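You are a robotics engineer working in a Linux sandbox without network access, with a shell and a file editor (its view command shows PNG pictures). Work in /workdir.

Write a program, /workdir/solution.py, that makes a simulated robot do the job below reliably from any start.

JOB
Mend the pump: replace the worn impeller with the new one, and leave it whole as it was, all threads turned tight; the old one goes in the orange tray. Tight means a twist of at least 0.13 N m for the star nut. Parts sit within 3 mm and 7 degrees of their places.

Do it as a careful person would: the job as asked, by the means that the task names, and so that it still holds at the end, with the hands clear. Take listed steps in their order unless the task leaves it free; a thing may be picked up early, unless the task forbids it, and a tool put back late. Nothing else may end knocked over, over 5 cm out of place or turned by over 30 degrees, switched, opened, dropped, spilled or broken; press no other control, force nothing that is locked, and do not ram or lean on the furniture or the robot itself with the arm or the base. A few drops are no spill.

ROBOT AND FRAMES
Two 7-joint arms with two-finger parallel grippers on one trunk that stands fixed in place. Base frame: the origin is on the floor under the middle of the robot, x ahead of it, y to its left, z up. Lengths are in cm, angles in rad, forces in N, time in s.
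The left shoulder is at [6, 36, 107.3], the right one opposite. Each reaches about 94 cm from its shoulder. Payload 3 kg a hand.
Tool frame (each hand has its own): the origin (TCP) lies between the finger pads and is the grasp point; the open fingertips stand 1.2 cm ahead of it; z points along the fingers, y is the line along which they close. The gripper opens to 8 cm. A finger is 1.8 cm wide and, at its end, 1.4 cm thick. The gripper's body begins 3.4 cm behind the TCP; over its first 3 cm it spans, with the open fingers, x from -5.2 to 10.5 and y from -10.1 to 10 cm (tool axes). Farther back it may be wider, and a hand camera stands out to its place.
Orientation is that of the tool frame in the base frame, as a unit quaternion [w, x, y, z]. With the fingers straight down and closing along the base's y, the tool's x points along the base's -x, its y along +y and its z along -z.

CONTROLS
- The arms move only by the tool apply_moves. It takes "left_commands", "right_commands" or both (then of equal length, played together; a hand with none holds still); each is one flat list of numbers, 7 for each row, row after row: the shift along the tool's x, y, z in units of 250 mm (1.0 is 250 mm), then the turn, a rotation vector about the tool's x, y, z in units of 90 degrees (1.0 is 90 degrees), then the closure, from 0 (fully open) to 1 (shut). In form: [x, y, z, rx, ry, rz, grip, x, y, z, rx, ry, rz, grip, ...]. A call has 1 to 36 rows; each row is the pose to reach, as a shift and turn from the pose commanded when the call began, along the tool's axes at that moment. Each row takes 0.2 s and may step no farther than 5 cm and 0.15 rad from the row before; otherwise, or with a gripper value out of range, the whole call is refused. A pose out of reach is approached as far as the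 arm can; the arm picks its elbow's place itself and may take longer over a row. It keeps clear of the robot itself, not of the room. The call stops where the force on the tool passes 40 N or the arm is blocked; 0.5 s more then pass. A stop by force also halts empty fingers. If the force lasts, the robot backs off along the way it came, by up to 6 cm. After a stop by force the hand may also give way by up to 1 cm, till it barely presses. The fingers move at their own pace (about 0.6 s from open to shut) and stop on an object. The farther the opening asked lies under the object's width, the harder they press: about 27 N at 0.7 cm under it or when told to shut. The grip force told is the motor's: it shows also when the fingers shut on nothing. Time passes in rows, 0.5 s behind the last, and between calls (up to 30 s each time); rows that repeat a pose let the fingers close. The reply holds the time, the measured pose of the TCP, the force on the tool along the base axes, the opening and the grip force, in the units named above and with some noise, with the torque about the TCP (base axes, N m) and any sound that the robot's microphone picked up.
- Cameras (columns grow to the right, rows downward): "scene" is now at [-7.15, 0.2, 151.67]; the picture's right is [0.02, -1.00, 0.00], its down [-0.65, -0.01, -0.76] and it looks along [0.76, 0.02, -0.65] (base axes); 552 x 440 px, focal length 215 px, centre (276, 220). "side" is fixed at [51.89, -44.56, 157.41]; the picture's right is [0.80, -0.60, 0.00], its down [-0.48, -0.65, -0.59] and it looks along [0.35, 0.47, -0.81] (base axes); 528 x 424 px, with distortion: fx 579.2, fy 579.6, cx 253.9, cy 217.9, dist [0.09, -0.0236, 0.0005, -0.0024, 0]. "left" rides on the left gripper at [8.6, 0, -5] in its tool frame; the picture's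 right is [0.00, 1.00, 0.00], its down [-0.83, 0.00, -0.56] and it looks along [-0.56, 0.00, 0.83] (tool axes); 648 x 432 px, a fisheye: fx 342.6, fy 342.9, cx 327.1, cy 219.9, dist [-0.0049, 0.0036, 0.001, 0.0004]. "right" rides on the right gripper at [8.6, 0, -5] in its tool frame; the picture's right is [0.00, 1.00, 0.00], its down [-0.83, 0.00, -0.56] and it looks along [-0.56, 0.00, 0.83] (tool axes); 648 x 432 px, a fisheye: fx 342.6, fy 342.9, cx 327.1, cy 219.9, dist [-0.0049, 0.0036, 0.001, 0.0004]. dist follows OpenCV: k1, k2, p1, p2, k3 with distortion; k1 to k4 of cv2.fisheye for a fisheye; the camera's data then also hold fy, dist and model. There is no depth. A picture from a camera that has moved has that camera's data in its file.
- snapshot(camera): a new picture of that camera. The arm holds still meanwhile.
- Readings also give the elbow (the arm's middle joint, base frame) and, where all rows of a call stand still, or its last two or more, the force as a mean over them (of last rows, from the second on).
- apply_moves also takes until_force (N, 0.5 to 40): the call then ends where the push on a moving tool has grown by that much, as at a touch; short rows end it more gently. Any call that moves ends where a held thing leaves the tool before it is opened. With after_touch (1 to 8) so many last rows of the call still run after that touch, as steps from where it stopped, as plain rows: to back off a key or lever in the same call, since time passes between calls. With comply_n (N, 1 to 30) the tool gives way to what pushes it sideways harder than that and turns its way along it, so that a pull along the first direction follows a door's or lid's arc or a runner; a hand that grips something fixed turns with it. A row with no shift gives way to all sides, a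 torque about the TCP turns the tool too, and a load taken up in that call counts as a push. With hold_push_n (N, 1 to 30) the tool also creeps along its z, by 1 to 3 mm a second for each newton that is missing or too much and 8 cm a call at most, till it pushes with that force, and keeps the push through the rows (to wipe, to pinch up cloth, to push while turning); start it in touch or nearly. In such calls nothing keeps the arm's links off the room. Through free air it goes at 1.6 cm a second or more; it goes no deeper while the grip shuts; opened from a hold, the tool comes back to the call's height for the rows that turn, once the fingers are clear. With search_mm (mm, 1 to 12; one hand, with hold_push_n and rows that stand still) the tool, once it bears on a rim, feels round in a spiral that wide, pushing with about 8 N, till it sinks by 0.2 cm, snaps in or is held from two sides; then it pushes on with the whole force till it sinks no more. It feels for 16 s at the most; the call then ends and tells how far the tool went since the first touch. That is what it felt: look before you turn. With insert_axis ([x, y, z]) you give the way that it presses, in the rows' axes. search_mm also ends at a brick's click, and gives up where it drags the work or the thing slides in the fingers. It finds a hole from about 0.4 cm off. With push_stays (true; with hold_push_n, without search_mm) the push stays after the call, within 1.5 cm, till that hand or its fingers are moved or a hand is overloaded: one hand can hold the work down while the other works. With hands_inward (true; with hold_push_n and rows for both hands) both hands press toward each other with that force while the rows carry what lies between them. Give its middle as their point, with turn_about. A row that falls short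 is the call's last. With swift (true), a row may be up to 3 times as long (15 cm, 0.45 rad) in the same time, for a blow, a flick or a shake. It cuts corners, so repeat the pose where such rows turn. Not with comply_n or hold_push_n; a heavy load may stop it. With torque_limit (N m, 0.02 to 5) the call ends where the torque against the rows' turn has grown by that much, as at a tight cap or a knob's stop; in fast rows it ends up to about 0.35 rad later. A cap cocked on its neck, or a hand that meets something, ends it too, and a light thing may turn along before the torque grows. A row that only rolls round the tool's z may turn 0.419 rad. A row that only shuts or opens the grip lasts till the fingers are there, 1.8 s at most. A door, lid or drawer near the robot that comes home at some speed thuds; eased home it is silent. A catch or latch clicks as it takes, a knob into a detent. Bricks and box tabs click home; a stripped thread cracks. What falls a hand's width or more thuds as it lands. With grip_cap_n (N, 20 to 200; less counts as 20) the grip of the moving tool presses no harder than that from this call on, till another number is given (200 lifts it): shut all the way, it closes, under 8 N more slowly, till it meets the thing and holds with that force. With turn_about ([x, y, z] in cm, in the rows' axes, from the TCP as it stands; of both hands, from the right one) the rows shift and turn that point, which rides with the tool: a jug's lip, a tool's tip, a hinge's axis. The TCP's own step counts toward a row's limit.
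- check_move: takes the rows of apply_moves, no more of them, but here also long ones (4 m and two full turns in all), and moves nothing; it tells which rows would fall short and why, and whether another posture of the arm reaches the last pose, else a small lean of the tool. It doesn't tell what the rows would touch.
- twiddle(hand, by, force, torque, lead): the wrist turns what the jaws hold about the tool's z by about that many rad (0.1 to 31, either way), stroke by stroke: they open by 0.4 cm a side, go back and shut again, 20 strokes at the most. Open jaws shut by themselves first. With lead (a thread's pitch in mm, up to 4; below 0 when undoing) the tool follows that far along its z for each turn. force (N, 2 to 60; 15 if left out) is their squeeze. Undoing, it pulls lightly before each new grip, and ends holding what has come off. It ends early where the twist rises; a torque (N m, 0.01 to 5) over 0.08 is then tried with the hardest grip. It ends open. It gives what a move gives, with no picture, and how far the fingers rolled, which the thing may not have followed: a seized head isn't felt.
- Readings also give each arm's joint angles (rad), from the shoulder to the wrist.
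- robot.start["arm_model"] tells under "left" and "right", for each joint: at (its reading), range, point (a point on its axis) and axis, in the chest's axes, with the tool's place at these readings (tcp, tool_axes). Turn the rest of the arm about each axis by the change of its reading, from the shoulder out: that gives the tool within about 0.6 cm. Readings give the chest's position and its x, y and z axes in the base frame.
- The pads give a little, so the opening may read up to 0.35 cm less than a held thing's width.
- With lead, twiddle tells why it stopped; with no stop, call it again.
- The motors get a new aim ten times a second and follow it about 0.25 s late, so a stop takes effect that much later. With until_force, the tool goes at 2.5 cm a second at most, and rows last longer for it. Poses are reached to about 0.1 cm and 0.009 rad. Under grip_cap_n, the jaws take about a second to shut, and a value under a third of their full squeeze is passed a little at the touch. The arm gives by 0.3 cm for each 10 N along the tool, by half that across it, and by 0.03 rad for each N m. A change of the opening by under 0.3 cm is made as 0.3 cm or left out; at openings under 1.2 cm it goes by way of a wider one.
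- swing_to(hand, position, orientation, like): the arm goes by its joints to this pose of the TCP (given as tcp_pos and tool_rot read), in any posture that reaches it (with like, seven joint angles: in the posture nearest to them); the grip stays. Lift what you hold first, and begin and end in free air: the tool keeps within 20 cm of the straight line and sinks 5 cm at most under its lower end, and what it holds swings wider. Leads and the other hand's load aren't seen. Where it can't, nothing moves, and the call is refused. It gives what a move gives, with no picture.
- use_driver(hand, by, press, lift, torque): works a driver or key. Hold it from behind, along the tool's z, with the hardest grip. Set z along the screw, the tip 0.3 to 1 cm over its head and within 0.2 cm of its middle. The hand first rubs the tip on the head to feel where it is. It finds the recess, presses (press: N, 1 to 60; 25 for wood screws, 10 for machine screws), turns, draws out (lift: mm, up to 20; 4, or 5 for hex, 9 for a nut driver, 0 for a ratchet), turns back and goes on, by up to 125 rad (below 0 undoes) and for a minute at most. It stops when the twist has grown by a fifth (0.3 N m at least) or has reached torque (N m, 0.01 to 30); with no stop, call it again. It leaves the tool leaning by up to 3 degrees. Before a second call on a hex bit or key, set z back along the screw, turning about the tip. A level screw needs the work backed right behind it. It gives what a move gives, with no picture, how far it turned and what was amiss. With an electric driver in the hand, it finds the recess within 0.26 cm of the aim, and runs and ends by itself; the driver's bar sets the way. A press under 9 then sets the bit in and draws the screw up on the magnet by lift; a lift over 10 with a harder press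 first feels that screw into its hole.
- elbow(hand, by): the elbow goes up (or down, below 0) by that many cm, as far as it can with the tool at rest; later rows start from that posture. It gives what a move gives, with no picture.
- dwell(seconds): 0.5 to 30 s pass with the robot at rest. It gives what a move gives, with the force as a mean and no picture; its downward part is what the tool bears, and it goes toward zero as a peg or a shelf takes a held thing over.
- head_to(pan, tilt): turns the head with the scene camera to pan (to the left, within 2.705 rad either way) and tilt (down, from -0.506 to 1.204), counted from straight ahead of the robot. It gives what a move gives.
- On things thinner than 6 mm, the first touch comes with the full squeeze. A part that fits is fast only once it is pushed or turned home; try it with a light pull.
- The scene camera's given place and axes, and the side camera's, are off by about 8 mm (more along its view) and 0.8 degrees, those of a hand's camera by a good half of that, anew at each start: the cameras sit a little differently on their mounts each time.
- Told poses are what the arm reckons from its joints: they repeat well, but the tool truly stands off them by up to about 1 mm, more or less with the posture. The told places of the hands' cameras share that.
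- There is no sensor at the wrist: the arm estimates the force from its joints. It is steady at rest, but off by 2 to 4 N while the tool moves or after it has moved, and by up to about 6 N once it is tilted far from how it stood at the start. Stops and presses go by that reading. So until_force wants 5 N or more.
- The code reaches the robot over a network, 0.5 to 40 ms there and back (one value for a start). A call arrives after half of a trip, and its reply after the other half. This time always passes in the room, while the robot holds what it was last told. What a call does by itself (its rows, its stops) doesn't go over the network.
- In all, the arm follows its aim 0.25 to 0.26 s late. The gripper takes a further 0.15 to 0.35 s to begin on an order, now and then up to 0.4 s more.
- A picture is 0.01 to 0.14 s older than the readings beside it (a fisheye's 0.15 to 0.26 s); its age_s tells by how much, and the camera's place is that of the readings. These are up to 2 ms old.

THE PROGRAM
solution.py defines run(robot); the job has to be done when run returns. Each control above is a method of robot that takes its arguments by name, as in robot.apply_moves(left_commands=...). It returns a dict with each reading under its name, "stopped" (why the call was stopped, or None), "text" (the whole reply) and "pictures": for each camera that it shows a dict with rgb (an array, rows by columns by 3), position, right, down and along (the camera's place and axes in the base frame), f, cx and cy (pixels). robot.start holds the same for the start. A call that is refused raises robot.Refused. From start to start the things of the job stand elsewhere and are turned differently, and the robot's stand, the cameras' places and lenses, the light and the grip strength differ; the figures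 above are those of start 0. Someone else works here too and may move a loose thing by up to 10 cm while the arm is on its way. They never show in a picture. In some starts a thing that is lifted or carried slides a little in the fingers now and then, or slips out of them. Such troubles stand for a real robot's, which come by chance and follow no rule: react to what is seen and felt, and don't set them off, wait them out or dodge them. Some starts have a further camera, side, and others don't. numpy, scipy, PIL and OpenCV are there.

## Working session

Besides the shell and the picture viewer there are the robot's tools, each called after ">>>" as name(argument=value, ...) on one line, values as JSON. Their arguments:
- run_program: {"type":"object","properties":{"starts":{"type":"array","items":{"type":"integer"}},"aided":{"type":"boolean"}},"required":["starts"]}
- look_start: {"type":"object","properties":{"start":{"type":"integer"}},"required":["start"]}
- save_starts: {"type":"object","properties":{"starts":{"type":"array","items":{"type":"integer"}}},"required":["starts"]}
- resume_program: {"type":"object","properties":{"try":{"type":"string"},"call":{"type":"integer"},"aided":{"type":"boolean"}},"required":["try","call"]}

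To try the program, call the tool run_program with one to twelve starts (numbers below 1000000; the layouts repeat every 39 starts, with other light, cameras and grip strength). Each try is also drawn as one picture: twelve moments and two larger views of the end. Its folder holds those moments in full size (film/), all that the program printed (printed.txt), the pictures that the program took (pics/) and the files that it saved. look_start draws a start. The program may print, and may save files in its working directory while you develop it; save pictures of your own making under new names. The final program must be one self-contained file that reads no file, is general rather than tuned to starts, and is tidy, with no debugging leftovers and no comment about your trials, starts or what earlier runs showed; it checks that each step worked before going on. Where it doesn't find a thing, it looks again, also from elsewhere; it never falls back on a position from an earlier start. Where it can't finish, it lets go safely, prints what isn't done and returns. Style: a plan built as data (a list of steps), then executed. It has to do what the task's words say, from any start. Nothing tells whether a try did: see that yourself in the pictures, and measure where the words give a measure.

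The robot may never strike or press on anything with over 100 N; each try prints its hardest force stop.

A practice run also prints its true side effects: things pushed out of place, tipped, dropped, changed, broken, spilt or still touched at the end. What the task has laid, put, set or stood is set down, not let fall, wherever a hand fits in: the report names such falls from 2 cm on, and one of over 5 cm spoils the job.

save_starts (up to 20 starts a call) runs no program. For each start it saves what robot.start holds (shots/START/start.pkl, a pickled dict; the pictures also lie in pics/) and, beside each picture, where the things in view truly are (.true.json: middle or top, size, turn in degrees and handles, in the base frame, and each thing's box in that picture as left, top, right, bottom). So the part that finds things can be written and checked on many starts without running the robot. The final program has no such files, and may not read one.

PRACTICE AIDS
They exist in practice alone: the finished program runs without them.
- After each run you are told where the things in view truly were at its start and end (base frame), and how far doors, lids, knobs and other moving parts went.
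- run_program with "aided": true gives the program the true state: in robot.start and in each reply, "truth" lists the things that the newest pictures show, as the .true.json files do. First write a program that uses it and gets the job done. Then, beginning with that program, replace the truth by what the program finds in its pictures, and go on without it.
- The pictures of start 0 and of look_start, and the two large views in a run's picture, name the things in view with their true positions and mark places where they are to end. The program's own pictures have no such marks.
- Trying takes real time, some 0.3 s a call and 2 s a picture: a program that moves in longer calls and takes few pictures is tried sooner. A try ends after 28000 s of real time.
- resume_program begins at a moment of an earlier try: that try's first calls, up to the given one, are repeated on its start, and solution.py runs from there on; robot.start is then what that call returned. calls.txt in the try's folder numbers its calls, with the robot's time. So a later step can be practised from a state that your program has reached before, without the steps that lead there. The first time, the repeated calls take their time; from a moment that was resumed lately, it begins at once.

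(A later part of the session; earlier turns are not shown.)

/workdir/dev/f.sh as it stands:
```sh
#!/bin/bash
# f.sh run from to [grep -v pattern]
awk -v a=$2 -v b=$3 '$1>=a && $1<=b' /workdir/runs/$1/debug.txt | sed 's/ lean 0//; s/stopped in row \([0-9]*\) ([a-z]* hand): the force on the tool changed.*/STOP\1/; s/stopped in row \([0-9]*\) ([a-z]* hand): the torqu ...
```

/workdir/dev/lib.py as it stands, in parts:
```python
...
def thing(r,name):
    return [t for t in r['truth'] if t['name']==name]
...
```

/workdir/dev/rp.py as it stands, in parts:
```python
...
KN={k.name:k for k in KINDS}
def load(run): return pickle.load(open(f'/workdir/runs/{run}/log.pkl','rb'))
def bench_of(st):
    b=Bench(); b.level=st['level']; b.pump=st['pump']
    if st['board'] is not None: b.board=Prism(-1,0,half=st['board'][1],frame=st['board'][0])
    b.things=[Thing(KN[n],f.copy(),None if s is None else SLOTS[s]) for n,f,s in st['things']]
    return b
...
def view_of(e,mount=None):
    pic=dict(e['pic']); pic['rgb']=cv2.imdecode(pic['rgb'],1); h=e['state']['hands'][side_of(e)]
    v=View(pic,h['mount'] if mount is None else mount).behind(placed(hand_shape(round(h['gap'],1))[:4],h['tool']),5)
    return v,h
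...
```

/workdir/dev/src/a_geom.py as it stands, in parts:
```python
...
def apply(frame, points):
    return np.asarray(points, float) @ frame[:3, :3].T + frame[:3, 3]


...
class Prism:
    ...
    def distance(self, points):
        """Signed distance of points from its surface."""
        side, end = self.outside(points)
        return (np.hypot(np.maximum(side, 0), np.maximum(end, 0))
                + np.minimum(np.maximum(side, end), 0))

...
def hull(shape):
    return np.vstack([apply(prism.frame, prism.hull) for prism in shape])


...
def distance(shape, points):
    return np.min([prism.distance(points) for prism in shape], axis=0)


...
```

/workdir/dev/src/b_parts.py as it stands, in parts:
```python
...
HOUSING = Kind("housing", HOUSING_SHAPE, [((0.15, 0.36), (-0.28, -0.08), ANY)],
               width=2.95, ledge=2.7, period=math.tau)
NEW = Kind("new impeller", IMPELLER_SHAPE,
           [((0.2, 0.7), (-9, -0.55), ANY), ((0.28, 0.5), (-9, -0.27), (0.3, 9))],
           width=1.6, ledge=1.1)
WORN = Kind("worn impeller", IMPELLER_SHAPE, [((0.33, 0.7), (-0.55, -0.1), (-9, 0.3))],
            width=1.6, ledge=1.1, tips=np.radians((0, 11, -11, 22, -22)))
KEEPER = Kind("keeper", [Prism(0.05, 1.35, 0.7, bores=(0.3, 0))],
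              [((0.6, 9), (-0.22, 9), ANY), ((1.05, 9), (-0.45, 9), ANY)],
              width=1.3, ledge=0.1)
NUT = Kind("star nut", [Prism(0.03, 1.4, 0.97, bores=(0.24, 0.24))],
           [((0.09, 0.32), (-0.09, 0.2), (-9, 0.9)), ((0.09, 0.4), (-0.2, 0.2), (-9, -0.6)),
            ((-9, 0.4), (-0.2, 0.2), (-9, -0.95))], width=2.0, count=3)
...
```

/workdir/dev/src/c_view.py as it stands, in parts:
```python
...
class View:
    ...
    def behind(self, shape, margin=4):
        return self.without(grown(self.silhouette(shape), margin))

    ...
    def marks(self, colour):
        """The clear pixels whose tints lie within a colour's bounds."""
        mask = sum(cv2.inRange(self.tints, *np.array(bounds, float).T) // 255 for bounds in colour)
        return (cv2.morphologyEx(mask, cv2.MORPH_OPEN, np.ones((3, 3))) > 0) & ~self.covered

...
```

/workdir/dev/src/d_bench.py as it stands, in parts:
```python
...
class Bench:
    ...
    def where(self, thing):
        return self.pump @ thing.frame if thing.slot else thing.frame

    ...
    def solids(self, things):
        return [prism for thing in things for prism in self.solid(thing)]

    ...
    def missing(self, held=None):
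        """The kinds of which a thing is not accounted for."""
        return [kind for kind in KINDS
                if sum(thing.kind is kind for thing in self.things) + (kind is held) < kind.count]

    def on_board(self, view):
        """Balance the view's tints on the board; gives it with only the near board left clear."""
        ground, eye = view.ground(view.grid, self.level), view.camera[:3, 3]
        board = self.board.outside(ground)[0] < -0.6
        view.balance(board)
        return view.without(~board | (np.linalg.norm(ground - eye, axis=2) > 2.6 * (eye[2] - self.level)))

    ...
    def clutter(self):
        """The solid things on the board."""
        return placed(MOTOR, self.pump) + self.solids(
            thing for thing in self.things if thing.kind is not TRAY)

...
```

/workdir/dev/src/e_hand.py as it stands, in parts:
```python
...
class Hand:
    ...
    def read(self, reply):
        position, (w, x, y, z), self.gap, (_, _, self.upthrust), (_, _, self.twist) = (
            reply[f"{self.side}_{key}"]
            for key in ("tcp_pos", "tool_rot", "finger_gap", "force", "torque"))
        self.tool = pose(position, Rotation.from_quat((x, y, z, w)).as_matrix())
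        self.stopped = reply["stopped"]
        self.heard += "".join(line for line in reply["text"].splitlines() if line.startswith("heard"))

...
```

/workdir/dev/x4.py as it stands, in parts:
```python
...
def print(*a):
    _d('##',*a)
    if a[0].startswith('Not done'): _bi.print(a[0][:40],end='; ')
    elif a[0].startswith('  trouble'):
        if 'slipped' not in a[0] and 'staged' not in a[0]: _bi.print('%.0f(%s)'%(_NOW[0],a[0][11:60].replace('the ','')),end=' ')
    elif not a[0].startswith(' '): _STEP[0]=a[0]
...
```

>>> run_program(starts=[1,3,25,39,41,42,44,46,49,50,51,56], aided=true)

```text
start 1: the program ran to its end; ended at 1026 s after 437 calls; force stops 0; side effects: none; picture: runs/030_start1/film.png
truly, at the start (base frame, cm): new impeller middle [67.6, -1.9, 76.1], turned 120.0 degrees; pump housing middle [76.5, 16.0, 82.0], turned -90.0 degrees; impeller keeper middle [77.0, 16.0, 82.4], turned -90.0 degrees; star nut middle [81.2, 16.0, 83.1], turned -90.0 degrees; star nut middle [74.6, 19.4, 83.1], turned -90.0 degrees; star nut middle [74.6, 12.5, 83.1], turned -90.0 degrees; pump scrap top [83.2, 3.1, 75.5], turned -97.0 degrees; drain pump motor middle [77.1, 16.0, 79.2], turned -90.0 degrees
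truly, at the end (base frame, cm): new impeller middle [77.0, 16.0, 80.7], turned 149.0 degrees; pump housing middle [71.5, 26.3, 77.4], turned 73.0 degrees; impeller keeper middle [77.0, 15.9, 82.4], turned 126.0 degrees; star nut middle [64.7, 22.5, 75.8], turned -16.0 degrees; star nut middle [69.2, 27.0, 75.8], turned -3.0 degrees; star nut middle [75.3, 27.1, 75.8], turned -79.0 degrees; worn impeller middle [82.4, 5.4, 76.5], turned -111.0 degrees; pump scrap top [83.2, 3.1, 75.5], turned -97.0 degrees
|topple 89f/90@76 1/0@76 |keep 90f/90@76 5/0@76 |hous 990(there is no way past things on board) 1014(there is no way past things on board) Not done:; end t=1026 real=2025 cpu=123 rss=288

start 3: the program ran to its end; ended at 1062 s after 420 calls; force stops 0; side effects: none; picture: runs/030_start3/film.png
truly, at the start (base frame, cm): new impeller middle [68.7, 10.6, 76.1], turned -138.0 degrees; pump housing middle [81.5, 11.0, 82.0], turned -90.0 degrees; impeller keeper middle [82.0, 11.0, 82.4], turned -90.0 degrees; star nut middle [86.2, 11.0, 83.1], turned -90.0 degrees; star nut middle [79.6, 14.4, 83.1], turned -90.0 degrees; star nut middle [79.6, 7.5, 83.1], turned -90.0 degrees; pump scrap top [85.8, -1.5, 75.5], turned -67.0 degrees
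truly, at the end (base frame, cm): new impeller middle [68.7, 10.6, 76.1], turned -138.0 degrees; pump housing middle [74.8, 35.4, 77.4], turned -90.0 degrees; impeller keeper middle [80.8, 12.6, 80.6], turned -88.0 degrees; star nut middle [75.2, 27.9, 75.8], turned -114.0 degrees; star nut middle [70.9, 19.0, 75.8], turned -95.0 degrees; star nut middle [75.4, 22.0, 75.8], turned -28.0 degrees; worn impeller middle [82.0, 10.9, 80.7], turned -90.0 degrees; pump scrap top [85.8, -1.5, 75.5], turned -67.0 degrees
|topple 90f/90@76 1/0@76 |star 89f/90@76 91f/90@76 3/180@76 |keep 2f/0@81 992(fingers met something above keeper) 3f/0@81 1054(fingers met something above keeper) Not done:; end t=1062 real=2052 cpu=143 rss=290

start 25: the program ran to its end; ended at 967 s after 381 calls; force stops 0; side effects: none; picture: runs/030_start25/film.png
truly, at the start (base frame, cm): new impeller middle [69.8, -6.1, 76.1], turned 142.0 degrees; pump housing middle [81.5, 11.0, 82.0], turned -90.0 degrees; star nut middle [86.2, 11.0, 83.1], turned -90.0 degrees; star nut middle [79.6, 14.4, 83.1], turned -90.0 degrees; star nut middle [79.6, 7.5, 83.1], turned -90.0 degrees; pump scrap top [86.5, -8.5, 75.5], turned -90.0 degrees; drain pump motor middle [82.1, 11.0, 79.2], turned -90.0 degrees; pump job board middle [79.5, 11.0, 75.5], turned -90.0 degrees; orange tray middle [86.5, -8.5, 76.3], turned -90.0 degrees
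truly, at the end (base frame, cm): new impeller middle [69.8, -6.1, 76.1], turned 142.0 degrees; pump housing middle [75.4, 34.8, 77.4], turned -90.0 degrees; impeller keeper middle [80.5, 12.4, 80.6], turned -90.0 degrees; star nut middle [75.9, 27.3, 75.8], turned -80.0 degrees; star nut middle [69.8, 18.1, 75.8], turned -59.0 degrees; star nut middle [74.6, 21.4, 75.8], turned 143.0 degrees; worn impeller middle [82.0, 10.9, 80.7], turned -91.0 degrees; pump scrap top [86.4, -8.5, 75.5], turned -90.0 degrees
|topple 91f/90@76 3/180@76 |star 87f/90@76 5/180@76 |keep 2f/0@81 896(fingers met something above keeper) 2f/0@81 959(fingers met something above keeper) Not done:; end t=967 real=2027 cpu=136 rss=293

start 39: the program ran to its end; ended at 716 s after 276 calls; force stops 0; side effects: none; picture: runs/030_start39/film.png
truly, at the start (base frame, cm): new impeller middle [79.4, 12.8, 76.1], turned -102.0 degrees; pump housing middle [76.5, 1.0, 82.0], turned -90.0 degrees; impeller keeper middle [77.0, 1.0, 82.4], turned -90.0 degrees; star nut middle [81.2, 1.0, 83.1], turned -90.0 degrees; star nut middle [74.6, 4.4, 83.1], turned -90.0 degrees; star nut middle [74.6, -2.4, 83.1], turned -90.0 degrees; pump scrap top [81.5, -18.5, 75.5], turned -90.0 degrees; drain pump motor middle [77.1, 1.0, 79.2], turned -90.0 degrees; pump job board middle [74.5, 1.0, 75.5], turned -90.0 degrees
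truly, at the end (base frame, cm): new impeller middle [79.4, 12.8, 76.1], turned -102.0 degrees; pump housing middle [74.7, 5.9, 80.6], turned -125.0 degrees; impeller keeper middle [77.0, 1.0, 82.4], turned -90.0 degrees; star nut middle [64.4, 6.2, 75.8], turned -94.0 degrees; star nut middle [67.7, 10.6, 75.8], turned 3.0 degrees; star nut middle [72.5, 12.5, 75.8], turned 172.0 degrees; worn impeller middle [77.1, 1.0, 80.7], turned -88.0 degrees; pump scrap top [81.5, -18.5, 75.5], turned -90.0 degrees
|topple 91f/90@76 3/180@76 |hous 696(there is no way past things on board) 708(there is no way past things on board) Not done:; end t=716 real=1587 cpu=73 rss=263

start 41: the program ran to its end; ended at 776 s after 303 calls; force stops 0; side effects: none; picture: runs/030_start41/film.png
truly, at the start (base frame, cm): new impeller middle [67.3, -1.2, 76.1], turned -179.0 degrees; pump housing middle [76.5, 11.0, 82.0], turned -90.0 degrees; star nut middle [81.2, 11.0, 83.1], turned -90.0 degrees; star nut middle [74.6, 14.4, 83.1], turned -90.0 degrees; star nut middle [74.6, 7.5, 83.1], turned -90.0 degrees; pump scrap top [81.7, -4.3, 75.5], turned -55.0 degrees; drain pump motor middle [77.1, 11.0, 79.2], turned -90.0 degrees; pump job board middle [74.5, 11.0, 75.5], turned -90.0 degrees; orange tray middle [81.7, -4.3, 76.3], turned -55.0 degrees
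truly, at the end (base frame, cm): new impeller middle [67.3, -1.2, 76.1], turned -179.0 degrees; pump housing middle [75.8, 13.0, 83.2], turned -90.0 degrees; star nut middle [72.6, 26.0, 75.8], turned -21.0 degrees; star nut middle [68.3, 21.4, 75.8], turned -7.0 degrees; star nut middle [74.3, 21.4, 75.8], turned -65.0 degrees; worn impeller middle [77.0, 11.0, 80.7], turned -89.0 degrees; pump scrap top [81.7, -4.3, 75.5], turned -55.0 degrees
|topple 89f/90@76 91f/90@76 3/180@76 |hous 740(there is no way past things on board) 764(there is no way past things on board) Not done:; end t=776 real=1582 cpu=90 rss=266

start 42: the program ran to its end; ended at 1503 s after 595 calls; force stops 0; side effects: none; picture: runs/030_start42/film.png
truly, at the start (base frame, cm): new impeller middle [68.7, 10.6, 76.1], turned -138.0 degrees; pump housing middle [81.5, 11.0, 82.0], turned -90.0 degrees; star nut middle [86.2, 11.0, 83.1], turned -90.0 degrees; star nut middle [79.6, 14.4, 83.1], turned -90.0 degrees; star nut middle [79.6, 7.6, 83.1], turned -90.0 degrees; pump scrap top [85.8, -1.5, 75.5], turned -67.0 degrees; orange tray middle [85.8, -1.5, 76.3], turned -67.0 degrees; drain pump motor middle [82.1, 11.0, 79.2], turned -90.0 degrees; pump job board middle [79.5, 11.0, 75.5], turned -90.0 degrees
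truly, at the end (base frame, cm): new impeller middle [82.0, 11.0, 80.7], turned -116.0 degrees; pump housing middle [77.7, 21.8, 77.6], turned 169.0 degrees; impeller keeper middle [82.0, 11.0, 82.4], turned -127.0 degrees; star nut middle [75.7, 27.5, 75.8], turned 177.0 degrees; star nut middle [69.5, 17.0, 75.8], turned -79.0 degrees; star nut middle [74.1, 21.6, 75.8], turned -30.0 degrees; worn impeller middle [83.5, 0.4, 76.5], turned -109.0 degrees; pump scrap top [85.8, -1.5, 75.5], turned -67.0 degrees
|topple 90f/90@76 1/0@76 |star 91f/90@76 3/180@76 |keep 88f/90@76 893(fingers missed keeper) 94f/90@76 86f/90@76 2/0@76 |hous 150f/150@78 1363(housing is not as it should be) 150f/150@78 1495(fingers met something above housing) Not done:; end t=1503 real=2744 cpu=290 rss=303

start 44: the program ran to its end; ended at 1374 s after 530 calls; force stops 0; side effects: none; picture: runs/030_start44/film.png
truly, at the start (base frame, cm): new impeller middle [68.6, 12.3, 76.1], turned -88.0 degrees; pump housing middle [81.5, 21.0, 82.0], turned -90.0 degrees; star nut middle [86.2, 21.0, 83.1], turned -90.0 degrees; star nut middle [79.6, 24.4, 83.1], turned -90.0 degrees; star nut middle [79.6, 17.6, 83.1], turned -90.0 degrees; pump scrap top [87.3, 6.3, 75.5], turned -127.0 degrees
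truly, at the end (base frame, cm): new impeller middle [82.1, 21.0, 80.7], turned -69.0 degrees; pump housing middle [74.7, 43.7, 77.4], turned -162.0 degrees; impeller keeper middle [77.4, 22.0, 78.2], turned -87.0 degrees; star nut middle [74.8, 35.8, 75.8], turned -43.0 degrees; star nut middle [70.3, 28.2, 75.8], turned -127.0 degrees; star nut middle [76.5, 31.4, 75.8], turned -49.0 degrees; worn impeller middle [86.4, 7.1, 76.5], turned -107.0 degrees; pump scrap top [87.3, 6.3, 75.5], turned -127.0 degrees
|topple 90f/90@76 2/0@76 |star 90f/90@76 3/180@76 |hous 65f/65@81 0/0@77 |keep 2f/0@78 1275(keeper is not to be seen) 2f/0@78 1366(keeper is not to be seen) Not done:; end t=1374 real=2543 cpu=266 rss=314

start 46: the program ran to its end; ended at 695 s after 271 calls; force stops 0; side effects: none; picture: runs/030_start46/film.png
truly, at the start (base frame, cm): new impeller middle [71.2, 2.3, 76.1], turned 99.0 degrees; pump housing middle [76.5, 11.0, 82.0], turned -90.0 degrees; star nut middle [81.2, 11.0, 83.1], turned -90.0 degrees; star nut middle [74.6, 14.4, 83.1], turned -90.0 degrees; star nut middle [74.6, 7.6, 83.1], turned -90.0 degrees; pump scrap top [81.5, -8.5, 75.5], turned -90.0 degrees; drain pump motor middle [77.1, 11.0, 79.2], turned -90.0 degrees; pump job board middle [74.5, 11.0, 75.5], turned -90.0 degrees
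truly, at the end (base frame, cm): new impeller middle [71.2, 2.3, 76.1], turned 99.0 degrees; pump housing middle [74.5, 15.9, 80.6], turned -123.0 degrees; impeller keeper middle [77.0, 11.0, 82.4], turned -90.0 degrees; star nut middle [70.9, 26.5, 75.8], turned 1.0 degrees; star nut middle [67.8, 20.7, 75.8], turned -26.0 degrees; star nut middle [73.9, 22.2, 75.8], turned 176.0 degrees; worn impeller middle [77.0, 11.0, 80.7], turned -90.0 degrees; pump scrap top [81.5, -8.5, 75.5], turned -90.0 degrees
|topple 91f/90@76 4/180@76 |hous 659(there is no way past things on board) 682(there is no way past things on board) Not done:; end t=695 real=1484 cpu=76 rss=267

start 49: the program ran to its end; ended at 698 s after 272 calls; force stops 0; side effects: none; picture: runs/030_start49/film.png
truly, at the start (base frame, cm): new impeller middle [63.1, 4.9, 76.1], turned 41.0 degrees; pump housing middle [76.5, 11.0, 82.0], turned -90.0 degrees; impeller keeper middle [77.0, 11.0, 82.4], turned -90.0 degrees; star nut middle [81.2, 11.0, 83.1], turned -90.0 degrees; star nut middle [74.6, 14.4, 83.1], turned -90.0 degrees; star nut middle [74.6, 7.5, 83.1], turned -90.0 degrees; pump scrap top [83.1, -3.4, 75.5], turned 141.0 degrees; orange tray middle [83.1, -3.4, 76.3], turned 141.0 degrees; drain pump motor middle [77.1, 11.0, 79.2], turned -90.0 degrees; pump job board middle [74.5, 11.0, 75.5], turned -90.0 degrees
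truly, at the end (base frame, cm): new impeller middle [63.1, 4.9, 76.1], turned 41.0 degrees; pump housing middle [73.0, 22.2, 77.7], turned 132.0 degrees; impeller keeper middle [77.1, 11.0, 82.4], turned -90.0 degrees; star nut middle [64.1, 16.4, 75.8], turned -26.0 degrees; star nut middle [68.6, 20.9, 75.8], turned -14.0 degrees; star nut middle [74.5, 22.8, 75.8], turned -170.0 degrees; worn impeller middle [77.1, 11.0, 80.7], turned -90.0 degrees; pump scrap top [83.1, -3.4, 75.5], turned 141.0 degrees
|topple 91f/90@76 5/180@76 |hous 662(there is no way past things on board) 686(there is no way past things on board) Not done:; end t=698 real=1444 cpu=73 rss=262

start 50: the program ran to its end; ended at 1092 s after 454 calls; force stops 0; side effects: none; picture: runs/030_start50/film.png
truly, at the start (base frame, cm): new impeller middle [73.4, 17.1, 76.1], turned 110.0 degrees; pump housing middle [76.5, 6.0, 82.0], turned -90.0 degrees; star nut middle [81.2, 6.0, 83.1], turned -90.0 degrees; star nut middle [74.6, 9.4, 83.1], turned -90.0 degrees; star nut middle [74.6, 2.5, 83.1], turned -90.0 degrees; pump scrap top [81.5, -13.5, 75.5], turned -90.0 degrees; orange tray middle [81.5, -13.5, 76.3], turned -90.0 degrees; drain pump motor middle [77.1, 6.0, 79.2], turned -90.0 degrees; pump job board middle [74.5, 6.0, 75.5], turned -90.0 degrees
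truly, at the end (base frame, cm): new impeller middle [77.0, 6.0, 80.7], turned 138.0 degrees; pump housing middle [75.7, 7.9, 83.2], turned -91.0 degrees; star nut middle [74.1, 23.9, 75.8], turned -14.0 degrees; star nut middle [68.2, 20.9, 75.8], turned -23.0 degrees; star nut middle [61.8, 21.9, 75.8], turned -63.0 degrees; worn impeller middle [79.9, -11.1, 76.5], turned -180.0 degrees; pump scrap top [81.5, -13.5, 75.5], turned -90.0 degrees
0/0@76 |topple 90f/90@76 3/180@76 |keep 91f/90@76 2/0@76 |hous 1057(there is no way past things on board) 1080(there is no way past things on board) Not done:; end t=1092 real=2134 cpu=141 rss=295

start 51: the program ran to its end; ended at 1226 s after 470 calls; force stops 0; side effects: none; picture: runs/030_start51/film.png
truly, at the start (base frame, cm): new impeller middle [71.5, -1.2, 76.1], turned 100.0 degrees; pump housing middle [81.5, 11.0, 82.0], turned -90.0 degrees; star nut middle [86.2, 11.0, 83.1], turned -90.0 degrees; star nut middle [79.6, 14.4, 83.1], turned -90.0 degrees; star nut middle [79.6, 7.5, 83.1], turned -90.0 degrees; pump scrap top [87.1, -4.4, 75.5], turned 10.0 degrees
truly, at the end (base frame, cm): new impeller middle [71.4, -1.3, 76.1], turned 100.0 degrees; pump housing middle [73.4, 24.4, 77.7], turned 100.0 degrees; impeller keeper middle [77.3, 9.8, 78.2], turned -91.0 degrees; star nut middle [69.1, 13.6, 75.8], turned -41.0 degrees; star nut middle [70.5, 19.5, 75.8], turned -24.0 degrees; star nut middle [75.2, 21.2, 75.8], turned -34.0 degrees; worn impeller middle [82.0, 10.9, 80.7], turned -91.0 degrees; pump scrap top [87.0, -4.5, 75.5], turned 10.0 degrees
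|topple 89f/90@76 1/0@76 |star 88f/90@76 91f/90@76 2/0@76 |hous 146f/146@78 |keep 3f/0@78 1124(keeper is not to be seen) 2f/0@78 1218(keeper is not to be seen) Not done:; end t=1226 real=2321 cpu=216 rss=299

start 56: the program ran to its end; ended at 1369 s after 543 calls; force stops 0; side effects: none; picture: runs/030_start56/film.png
truly, at the start (base frame, cm): new impeller middle [69.7, -8.3, 76.1], turned -131.0 degrees; pump housing middle [81.5, 11.0, 82.0], turned -90.0 degrees; impeller keeper middle [82.0, 11.0, 82.4], turned -90.0 degrees; star nut middle [86.2, 11.0, 83.1], turned -90.0 degrees; star nut middle [79.6, 14.4, 83.1], turned -90.0 degrees; star nut middle [79.6, 7.5, 83.1], turned -90.0 degrees; pump scrap top [87.7, 0.6, 75.5], turned -3.0 degrees; drain pump motor middle [82.1, 11.0, 79.2], turned -90.0 degrees; orange tray middle [87.7, 0.6, 76.3], turned -3.0 degrees; pump job board middle [79.5, 11.0, 75.5], turned -90.0 degrees
truly, at the end (base frame, cm): new impeller middle [82.1, 11.0, 80.7], turned -104.0 degrees; pump housing middle [78.7, 21.3, 77.7], turned 132.0 degrees; impeller keeper middle [68.3, 11.1, 75.8], turned -75.0 degrees; star nut middle [69.6, 23.0, 75.8], turned -134.0 degrees; star nut middle [69.1, 15.4, 75.8], turned -93.0 degrees; star nut middle [74.4, 21.4, 75.8], turned 147.0 degrees; worn impeller middle [85.2, -0.5, 76.5], turned -53.0 degrees; pump scrap top [87.7, 0.6, 75.5], turned -3.0 degrees
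|topple 91f/90@76 3/180@76 |star 88f/90@76 3/180@76 |hous 146f/146@78 |keep 179f/180@76 91f/90@76 93f/90@76 133f/134@76 Not done:; end t=1369 real=2463 cpu=231 rss=306
```

```bash
cd /workdir; dev/f.sh 030_start39 670 720 "fit " | tail -22; dev/f.sh 030_start49 640 670 "fit " | tail -14
```

```text
  676.0 pic 258
  680.1   259 l n17 [77.9, 5.54, 93.98] yaw 157 gap 8.0 F [-1.3, 1.0, -0.7]  
  680.1 pic 260
  685.6   261 l n20 [81.68, 16.54, 92.16] yaw -62 gap 8.0 F [-2.6, 1.6, -1.7]  
  690.2   262 l n20 [85.46, 28.16, 90.1] yaw 86 gap 8.0 F [-0.8, -0.4, -1.7]  
  691.3   263 l n3 [85.47, 28.28, 90.05] yaw 87 gap 8.0 F [-0.9, -0.5, -1.1]  
  691.3 pic 264
  695.9   265 l n19 [84.75, 31.17, 90.03] yaw -3 gap 8.0 F [-1.1, 1.6, -0.6]  
  695.9 pic 266
  695.9 ##   trouble: there is no way past the things on the board
  700.2   267 l n17 [84.57, 28.2, 94.06] yaw 86 gap 8.0 F [-0.9, 1.2, -2.5]  
  700.2 pic 268
  704.3   269 l n17 [81.7, 31.36, 94.06] yaw -4 gap 8.0 F [-1.3, 1.0, -2.0]  
  704.3 pic 270
  708.4   271 l n17 [84.96, 34.14, 94.11] yaw -93 gap 8.0 F [-0.4, 0.4, -1.0]  
  708.4 pic 272
  708.4 ##   trouble: there is no way past the things on the board
  708.4 ## Not done: take off the housing; pull off the keeper; put the worn impeller in the tray; put on the new impeller; press on the keeper; put o
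  710.3   273 l n5 [84.96, 34.14, 94.1] yaw -93 gap 8.0 F [-0.4, 0.4, -1.0]  
  713.8   274 l n15 [44.88, 37.99, 105.26] yaw 0 gap 8.0 F [-0.9, 1.0, -3.3]  
  715.3   275 r n5 [44.97, -38.05, 105.27] yaw -0 gap 8.0 F [-1.1, 1.9, 0.4]  
  716.5   276 r n3 [44.97, -38.05, 105.27] yaw -0 gap 8.0 F [-1.0, 1.8, 0.4]  
  644.5   247 l n8 [74.06, 17.1, 88.19] yaw -0 lean 1 gap 2.95 F [1.1, -1.7, -1.8]  
  645.6   248 l n1 [74.06, 17.12, 88.23] yaw -0 gap 3.65 F [1.6, -2.0, -1.0]  
  645.6 ##   trouble: the housing has slipped out of the fingers
  649.0   249 l n14 [73.26, 14.25, 94.09] yaw 75 gap 7.97 F [0.1, -2.1, -1.0]  
  649.7   250 l n1 [73.26, 14.25, 94.08] yaw 75 gap 7.97 F [0.2, -2.0, -1.0]  
  649.7 pic 251
  653.8   252 l n17 [71.25, 17.87, 94.22] yaw -16 gap 7.97 F [-0.7, -2.1, -0.7]  
  653.8 pic 253
  658.0   254 l n17 [74.88, 20.05, 94.17] yaw -106 gap 7.97 F [0.0, -3.3, -1.5]  
  658.0 pic 255
  662.2   256 l n17 [76.86, 16.28, 94.16] yaw 165 gap 7.97 F [0.1, -2.7, -1.0]  
  662.2 pic 257
  662.2 ##   trouble: there is no way past the things on the board
  668.0   258 l n20 [76.49, 14.84, 94.13] yaw -57 gap 7.97 F [2.6, -1.8, -1.5]  
```

```bash
cd /workdir; cat > dev/t44.py <<'E'
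exec(open('/workdir/dev/rp.py').read())
TN={NUT:'star nut',HOUSING:'pump housing',KEEPER:'impeller keeper',NEW:'new impeller',WORN:'worn impeller'}
out=[]
for run in sys.argv[1:]:
    L=load(run)['log']; P=[(i,e) for i,e in enumerate(L) if 'pic' in e]; j=0
    while j+3<len(P):
        g=[e for _,e in P[j:j+4]]
        if all(abs(e['state']['hands'][0]['tool'][2,3]-e['state']['level']-19)<0.25 for e in g) and P[j+3][0]-P[j][0]<12:
            b=bench_of(g[0]['state']); kinds=b.missing()
            if kinds:
                kind=kinds[0]; c=[t for e in g for t in (e['truth'] or []) if t['name']==TN[kind] and not any(o.kind is kind and np.linalg.norm(b.where(o)[:2,3]-t['centre'][:2])<1.2 for o in b.things)]
                if c: out.append(dict(run=run,at=P[j][0]+1,name=kind.name,seen=c[0],pics=[e for _,e in P[j:j+8]]))
            j+=4
        else: j+=1
pickle.dump(out,open('/workdir/dev/hunts.pkl','wb')); print(len(out))
E
python3 dev/t44.py $(cd runs; ls -d 030_*); cat > dev/t45.py <<'E'
exec(open('/workdir/dev/rp.py').read())
S=pickle.load(open('/workdir/dev/hunts.pkl','rb')); a,n=map(int,sys.argv[1:3])
def lp(self, views, kind, radius):
    steps = [np.arange(-half, half, 0.5) for half in self.board.half] + [np.arange(0.5, 11, 0.5)]
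    points = apply(self.board.frame, np.stack(np.meshgrid(*steps), axis=-1).reshape(-1, 3))
    points = points[distance(self.clutter(), points) > 0.3]
    alike = self.solids(thing for thing in self.things if thing.kind is kind)
    votes = [view.votes(view.behind(alike, 1).marks(kind.colour), points, radius) for view in views]
    scores = np.sort(votes, axis=0)[-3:].mean(axis=0)
    for _ in range(2):
        place = points[scores.argmax()]; yield scores.max(),place
        scores *= np.linalg.norm(points - place, axis=1) > 2 * radius + 1
for k,s in list(enumerate(S))[a::n]:
    if s['name']!='housing' and k%4>1: continue
    b=bench_of(s['pics'][0]['state']); kind=KN[s['name']]; c=np.array(s['seen']['centre']); vs=[]
    for e in s['pics'][:4]:
        v,h=view_of(e); b.on_board(v); vs.append(v)
    ptp=np.ptp(hull(kind.shape),axis=0)
    print(k,s['run'][9:],s['name'][:4],s['seen']['tilt'],'|'.join(' '.join('%.2f/%.1f'%(sc,np.linalg.norm(p-c)) for sc,p in lp(b,vs,kind,r)) for r in (ptp.min()/2+.1,ptp.mean()/2)),flush=True)
E
export OMP_NUM_THREADS=1 OPENBLAS_NUM_THREADS=1; python3 dev/t45.py 0 2 > /tmp/a.txt 2>&1 & python3 dev/t45.py 1 2 > /tmp/b.txt 2>&1; wait; sort -k3,3 -k1,1n /tmp/a.txt /tmp/b.txt
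```

```text
81
4 1 hous 180 0.60/25.5 0.49/3.9|0.71/1.3 0.30/25.6
5 1 hous 180 0.63/25.5 0.48/4.6|0.71/1.3 0.31/39.3
24 39 hous 65 0.61/28.8 0.54/2.5|0.70/1.3 0.35/17.1
28 41 hous 1 0.59/31.1 0.47/1.9|0.72/0.8 0.28/32.0
29 41 hous 1 0.58/31.1 0.48/1.9|0.71/0.8 0.27/32.0
38 42 hous 150 0.64/24.2 0.50/4.4|0.70/1.4 0.31/24.3
39 42 hous 150 0.62/24.3 0.50/4.2|0.72/1.0 0.32/24.4
44 44 hous 65 0.59/28.4 0.55/2.6|0.71/1.3 0.35/32.1
45 44 hous 0 0.51/19.2 0.47/2.2|0.72/0.6 0.39/21.4
50 46 hous 65 0.59/29.0 0.56/2.4|0.70/0.9 0.29/29.9
51 46 hous 65 0.60/29.0 0.55/2.5|0.70/0.9 0.30/33.2
54 49 hous 146 0.60/23.9 0.54/3.9|0.72/0.9 0.30/24.3
55 49 hous 146 0.62/23.9 0.56/3.5|0.72/0.9 0.31/24.3
61 50 hous 1 0.60/31.3 0.48/2.7|0.70/0.8 0.29/17.8
62 50 hous 1 0.58/31.3 0.48/2.4|0.68/0.8 0.30/19.1
68 51 hous 146 0.60/25.2 0.54/3.7|0.74/0.9 0.30/25.5
75 56 hous 146 0.60/24.2 0.51/3.7|0.72/1.0 0.30/25.0
76 56 hous 146 0.60/24.2 0.55/3.2|0.73/0.7 0.30/24.6
12 25 keep 0 0.58/0.4 0.26/4.5|0.57/0.9 0.26/4.5
20 3 keep 0 0.58/0.5 0.25/4.9|0.56/0.9 0.25/4.9
21 3 keep 0 0.59/0.9 0.24/5.0|0.58/0.9 0.25/5.0
36 42 keep 90 0.68/0.3 0.28/8.9|0.61/0.3 0.31/9.0
37 42 keep 0 0.75/0.2 0.27/10.5|0.67/0.7 0.29/9.5
60 50 keep 0 0.69/0.3 0.28/4.1|0.68/0.3 0.27/7.3
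69 51 keep 0 0.49/1.3 0.40/3.8|0.49/1.3 0.42/3.8
77 56 keep 180 0.73/0.2 0.28/8.3|0.70/0.7 0.31/8.3
80 56 keep 134 0.67/0.6 0.26/4.5|0.64/0.6 0.26/8.3
0 1 star 90 0.62/0.5 0.33/16.7|0.68/0.3 0.36/16.7
1 1 star 0 0.62/0.7 0.34/16.5|0.66/0.7 0.31/16.7
8 25 star 90 0.61/0.4 0.39/13.3|0.68/0.4 0.37/13.3
9 25 star 180 0.60/0.8 0.36/8.0|0.66/0.7 0.36/8.0
13 3 star 90 0.62/0.5 0.42/22.8|0.68/0.5 0.41/22.8
16 3 star 90 0.64/0.5 0.42/8.8|0.66/0.5 0.39/22.4
17 3 star 180 0.62/0.7 0.40/8.5|0.66/0.7 0.40/8.5
25 41 star 90 0.63/0.9 0.32/16.7|0.69/0.6 0.34/16.7
32 42 star 90 0.64/0.9 0.37/25.8|0.70/0.1 0.41/26.1
33 42 star 180 0.60/0.8 0.41/24.4|0.68/0.7 0.40/24.9
40 44 star 90 0.62/0.5 0.34/18.4|0.71/0.5 0.33/18.4
41 44 star 0 0.59/0.2 0.33/17.9|0.67/0.7 0.34/17.9
48 46 star 90 0.62/0.4 0.44/17.3|0.68/0.9 0.50/16.9
49 46 star 180 0.61/0.3 0.44/17.0|0.69/0.7 0.46/17.5
52 49 star 90 0.61/0.5 0.35/18.8|0.69/0.9 0.39/16.6
53 49 star 180 0.63/0.3 0.38/16.4|0.73/0.7 0.40/16.6
56 50 star 0 0.60/0.8 0.40/8.9|0.70/0.7 0.38/8.9
57 50 star 90 0.63/0.4 0.37/8.8|0.67/0.5 0.35/8.8
64 51 star 0 0.62/0.3 0.36/21.9|0.68/0.7 0.34/20.4
65 51 star 90 0.64/0.4 0.42/19.2|0.68/0.4 0.41/19.5
72 56 star 180 0.64/0.7 0.36/23.2|0.68/0.7 0.34/25.7
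73 56 star 90 0.67/1.1 0.33/32.0|0.67/0.7 0.34/24.5
```

```bash
cd /workdir; grep -n "HUNT keeper" runs/030_start42/debug.txt runs/030_start56/debug.txt | cut -c1-260; dev/f.sh 030_start42 870 895 "fit_fallen" | tail -16; echo; awk '/HUNT keeper 9/{f++} f==1' runs/030_start56/debug.txt | grep -v "fit_fallen" | head -32 | cut -c1-140
```

```text
runs/030_start42/debug.txt:625:  870.5 HUNT keeper 88f/90@76 [79.48, 17.85, 75.82] [{'name': 'impeller keeper', 'centre': [79.6, 17.8, 75.8], 'size': [1.4, 1.4, 1.4], 'yaw': -139.0, 'tilt': 90, 'foot_top_z': [74.9, 76.7]}]
runs/030_start42/debug.txt:695:  936.5 HUNT keeper 94f/90@76 [85.14, 18.51, 75.86] [{'name': 'impeller keeper', 'centre': [85.2, 18.5, 75.8], 'size': [1.4, 1.4, 1.4], 'yaw': -18.0, 'tilt': 90, 'foot_top_z': [75.0, 76.6]}]
runs/030_start42/debug.txt:775: 1015.6 HUNT keeper 86f/90@76 [79.22, 21.17, 75.82] [{'name': 'impeller keeper', 'centre': [79.3, 21.1, 75.8], 'size': [1.4, 1.4, 1.4], 'yaw': 41.0, 'tilt': 90, 'foot_top_z': [74.8, 76.8]}]
runs/030_start42/debug.txt:856: 1102.0 HUNT keeper 2/0@76 [78.62, 21.54, 75.82] [{'name': 'impeller keeper', 'centre': [78.7, 21.5, 75.8], 'size': [1.4, 1.4, 1.4], 'yaw': -136.0, 'tilt': 0, 'foot_top_z': [75.1, 76.5]}]
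runs/030_start56/debug.txt:807: 1073.9 HUNT keeper 179f/180@76 [74.79, 10.38, 75.82] [{'name': 'impeller keeper', 'centre': [74.7, 10.4, 75.8], 'size': [1.4, 1.4, 1.4], 'yaw': -94.0, 'tilt': 180, 'foot_top_z': [75.1, 76.5]}]
runs/030_start56/debug.txt:888: 1162.8 HUNT keeper 91f/90@76 [70.12, 9.19, 75.81] [{'name': 'impeller keeper', 'centre': [70.1, 9.2, 75.8], 'size': [1.4, 1.4, 1.4], 'yaw': 60.0, 'tilt': 90, 'foot_top_z': [75.1, 76.6]}]
runs/030_start56/debug.txt:961: 1237.4 HUNT keeper 93f/90@76 [68.88, 11.7, 75.8] [{'name': 'impeller keeper', 'centre': [68.8, 11.7, 75.8], 'size': [1.4, 1.4, 1.4], 'yaw': 32.0, 'tilt': 90, 'foot_top_z': [74.8, 76.8]}]
runs/030_start56/debug.txt:1042: 1324.0 HUNT keeper 133f/134@76 [69.97, 9.43, 76.02] [{'name': 'impeller keeper', 'centre': [69.9, 9.4, 76.0], 'size': [1.4, 1.4, 1.4], 'yaw': 22.0, 'tilt': 134, 'foot_top_z': [74.9, 77.1]}]
  870.5   345 l n17 [82.55, 17.2, 90.16] yaw 167 gap 8.0 F [1.4, 2.2, -0.2]  
  870.5 pic 346
  870.5 HUNT keeper 88f/90@76 [79.48, 17.85, 75.82] [{'name': 'impeller keeper', 'centre': [79.6, 17.8, 75.8], 'size': [1.4, 1.4, 1.4], 'yaw': -139.0,
  883.3   347 l n20 [80.08, 17.78, 86.16] yaw -71 lean 22 gap 2.2 F [2.1, 0.8, -0.4]  
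  885.6   348 l n9 [79.5, 17.86, 80.94] yaw -40 lean 27 gap 2.2 F [1.4, 1.8, 2.2]  
  886.3   349 l n1 [79.49, 17.86, 80.93] yaw -40 lean 27 gap 2.2 F [1.3, 1.8, 2.2]  
  886.3 pic 350
  886.3     things oran(86,-1) hous(76,35) new (69,11) star(74,22) star(70,17) star(76,28)
  888.8   351 l n3 [79.49, 17.85, 80.95] yaw -40 lean 27 gap 2.2 F [0.6, 2.8, 1.4]  
  891.1   352 l n9 [79.43, 17.82, 76.92] yaw -40 lean 27 gap 2.2 F [1.6, 0.8, 2.0] UF8 
  892.2   353 l n3 [79.52, 17.93, 76.92] yaw -40 lean 27 gap 2.2 F [1.3, 1.3, 0.8]  
  893.3   354 l n1 [79.53, 17.93, 76.93] yaw -40 lean 27 gap 0.0 F [1.3, 1.3, 0.8]  
  893.3 ##   trouble: the fingers missed the keeper
  894.9   355 l n5 [79.53, 17.93, 85.11] yaw -40 lean 27 gap 0.0 F [3.6, 1.6, -0.7]  

 1162.8 HUNT keeper 91f/90@76 [70.12, 9.19, 75.81] [{'name': 'impeller keeper', 'centre': [70.1, 9.2, 75.8], 'size': [1.4, 1.4, 1.4], 'yaw':
 1174.2   457 l n6 [70.11, 9.16, 80.79] yaw 150 lean 11 gap 2.21 F [-1.4, 0.5, 0.0]  
 1174.9   458 l n1 [70.11, 9.16, 80.79] yaw 150 lean 11 gap 2.21 F [-1.4, 0.5, -0.1]  
 1174.9 pic 459
 1174.9     things oran(88,0) hous(80,22) worn(86,-1) keep(70,10) star(69,16) star(75,22) star(70,23)
 1177.3   460 l n3 [70.12, 9.18, 80.81] yaw 150 lean 11 gap 2.21 F [-0.8, -0.2, -0.4]  
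 1179.7   461 l n9 [70.11, 9.23, 76.81] yaw 150 lean 11 gap 2.21 F [-1.0, 0.9, -0.3] {'until_force': 8} 
 1180.8   462 l n3 [70.12, 9.23, 76.8] yaw 150 lean 11 gap 2.21 F [-0.8, 1.0, 0.8]  
 1182.0   463 l n1 [70.11, 9.24, 76.8] yaw 150 lean 11 gap 1.32 F [-0.8, 1.0, 0.8]  
 1183.3   464 l n4 [70.1, 9.19, 77.77] yaw 150 lean 11 gap 1.32 F [-0.8, 1.3, -2.9] {'until_force': 14} 
 1186.2   465 l n12 [70.15, 9.2, 81.13] yaw 150 lean 11 gap 1.32 F [-1.2, 0.3, -2.8] {'until_force': 14} 
 1187.6   466 l n4 [70.15, 9.21, 82.64] yaw 150 lean 11 gap 1.32 F [0.2, -0.1, -2.9]  
 1191.2   467 l n20 [69.72, 9.12, 80.66] yaw -146 lean 25 gap 0.0 F [-1.5, -1.4, -1.3]  stopped in row 15 (left hand): the held thing left t
 1191.2 ##   trouble: the keeper has slipped out of the fingers
 1192.3   468 l n3 [69.71, 9.1, 82.12] yaw -146 lean 24 gap 0.0 F [-1.1, -0.9, -0.5]  
 1196.9   469 l n20 [68.98, 7.35, 89.63] yaw -13 lean 9 gap 7.98 F [-0.8, 0.7, -0.8]  
 1200.4   470 l n15 [68.57, 6.44, 94.09] yaw 67 lean 0 gap 7.98 F [-1.2, -0.4, -1.0]  
 1201.2   471 l n1 [68.57, 6.44, 94.1] yaw 67 lean 0 gap 7.98 F [-1.1, -0.5, -0.9]  
 1201.2 pic 472
 1205.4   473 l n17 [66.95, 10.22, 94.14] yaw -23 lean 0 gap 7.98 F [-1.0, 0.3, -1.7]  
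 1205.4 pic 474
 1209.6   475 l n17 [70.89, 11.91, 94.06] yaw -113 lean 0 gap 7.98 F [-1.8, 0.2, -0.4]  
 1209.6 pic 476
 1213.9   477 l n17 [72.48, 7.96, 94.08] yaw 157 lean 1 gap 7.98 F [-1.8, 2.5, 0.5]  
 1213.9 pic 478
 1219.5   479 l n20 [70.15, 8.3, 92.0] yaw -63 lean 1 gap 7.98 F [-1.4, 0.9, -0.7]  
 1224.0   480 l n20 [68.08, 8.72, 90.17] yaw 68 lean 0 gap 7.98 F [-1.7, 0.1, 0.5]  
 1224.7   481 l n1 [68.1, 8.61, 90.18] yaw 68 lean 0 gap 7.98 F [-2.7, 0.5, -0.2]  
 1224.7 pic 482
 1228.9   483 l n17 [66.25, 12.54, 90.04] yaw -21 lean 0 gap 7.98 F [-1.7, 0.3, -0.5]  
 1228.9 pic 484
 1233.1   485 l n17 [70.29, 14.19, 90.13] yaw -111 lean 0 gap 7.98 F [-2.0, 0.3, -1.6]  
```

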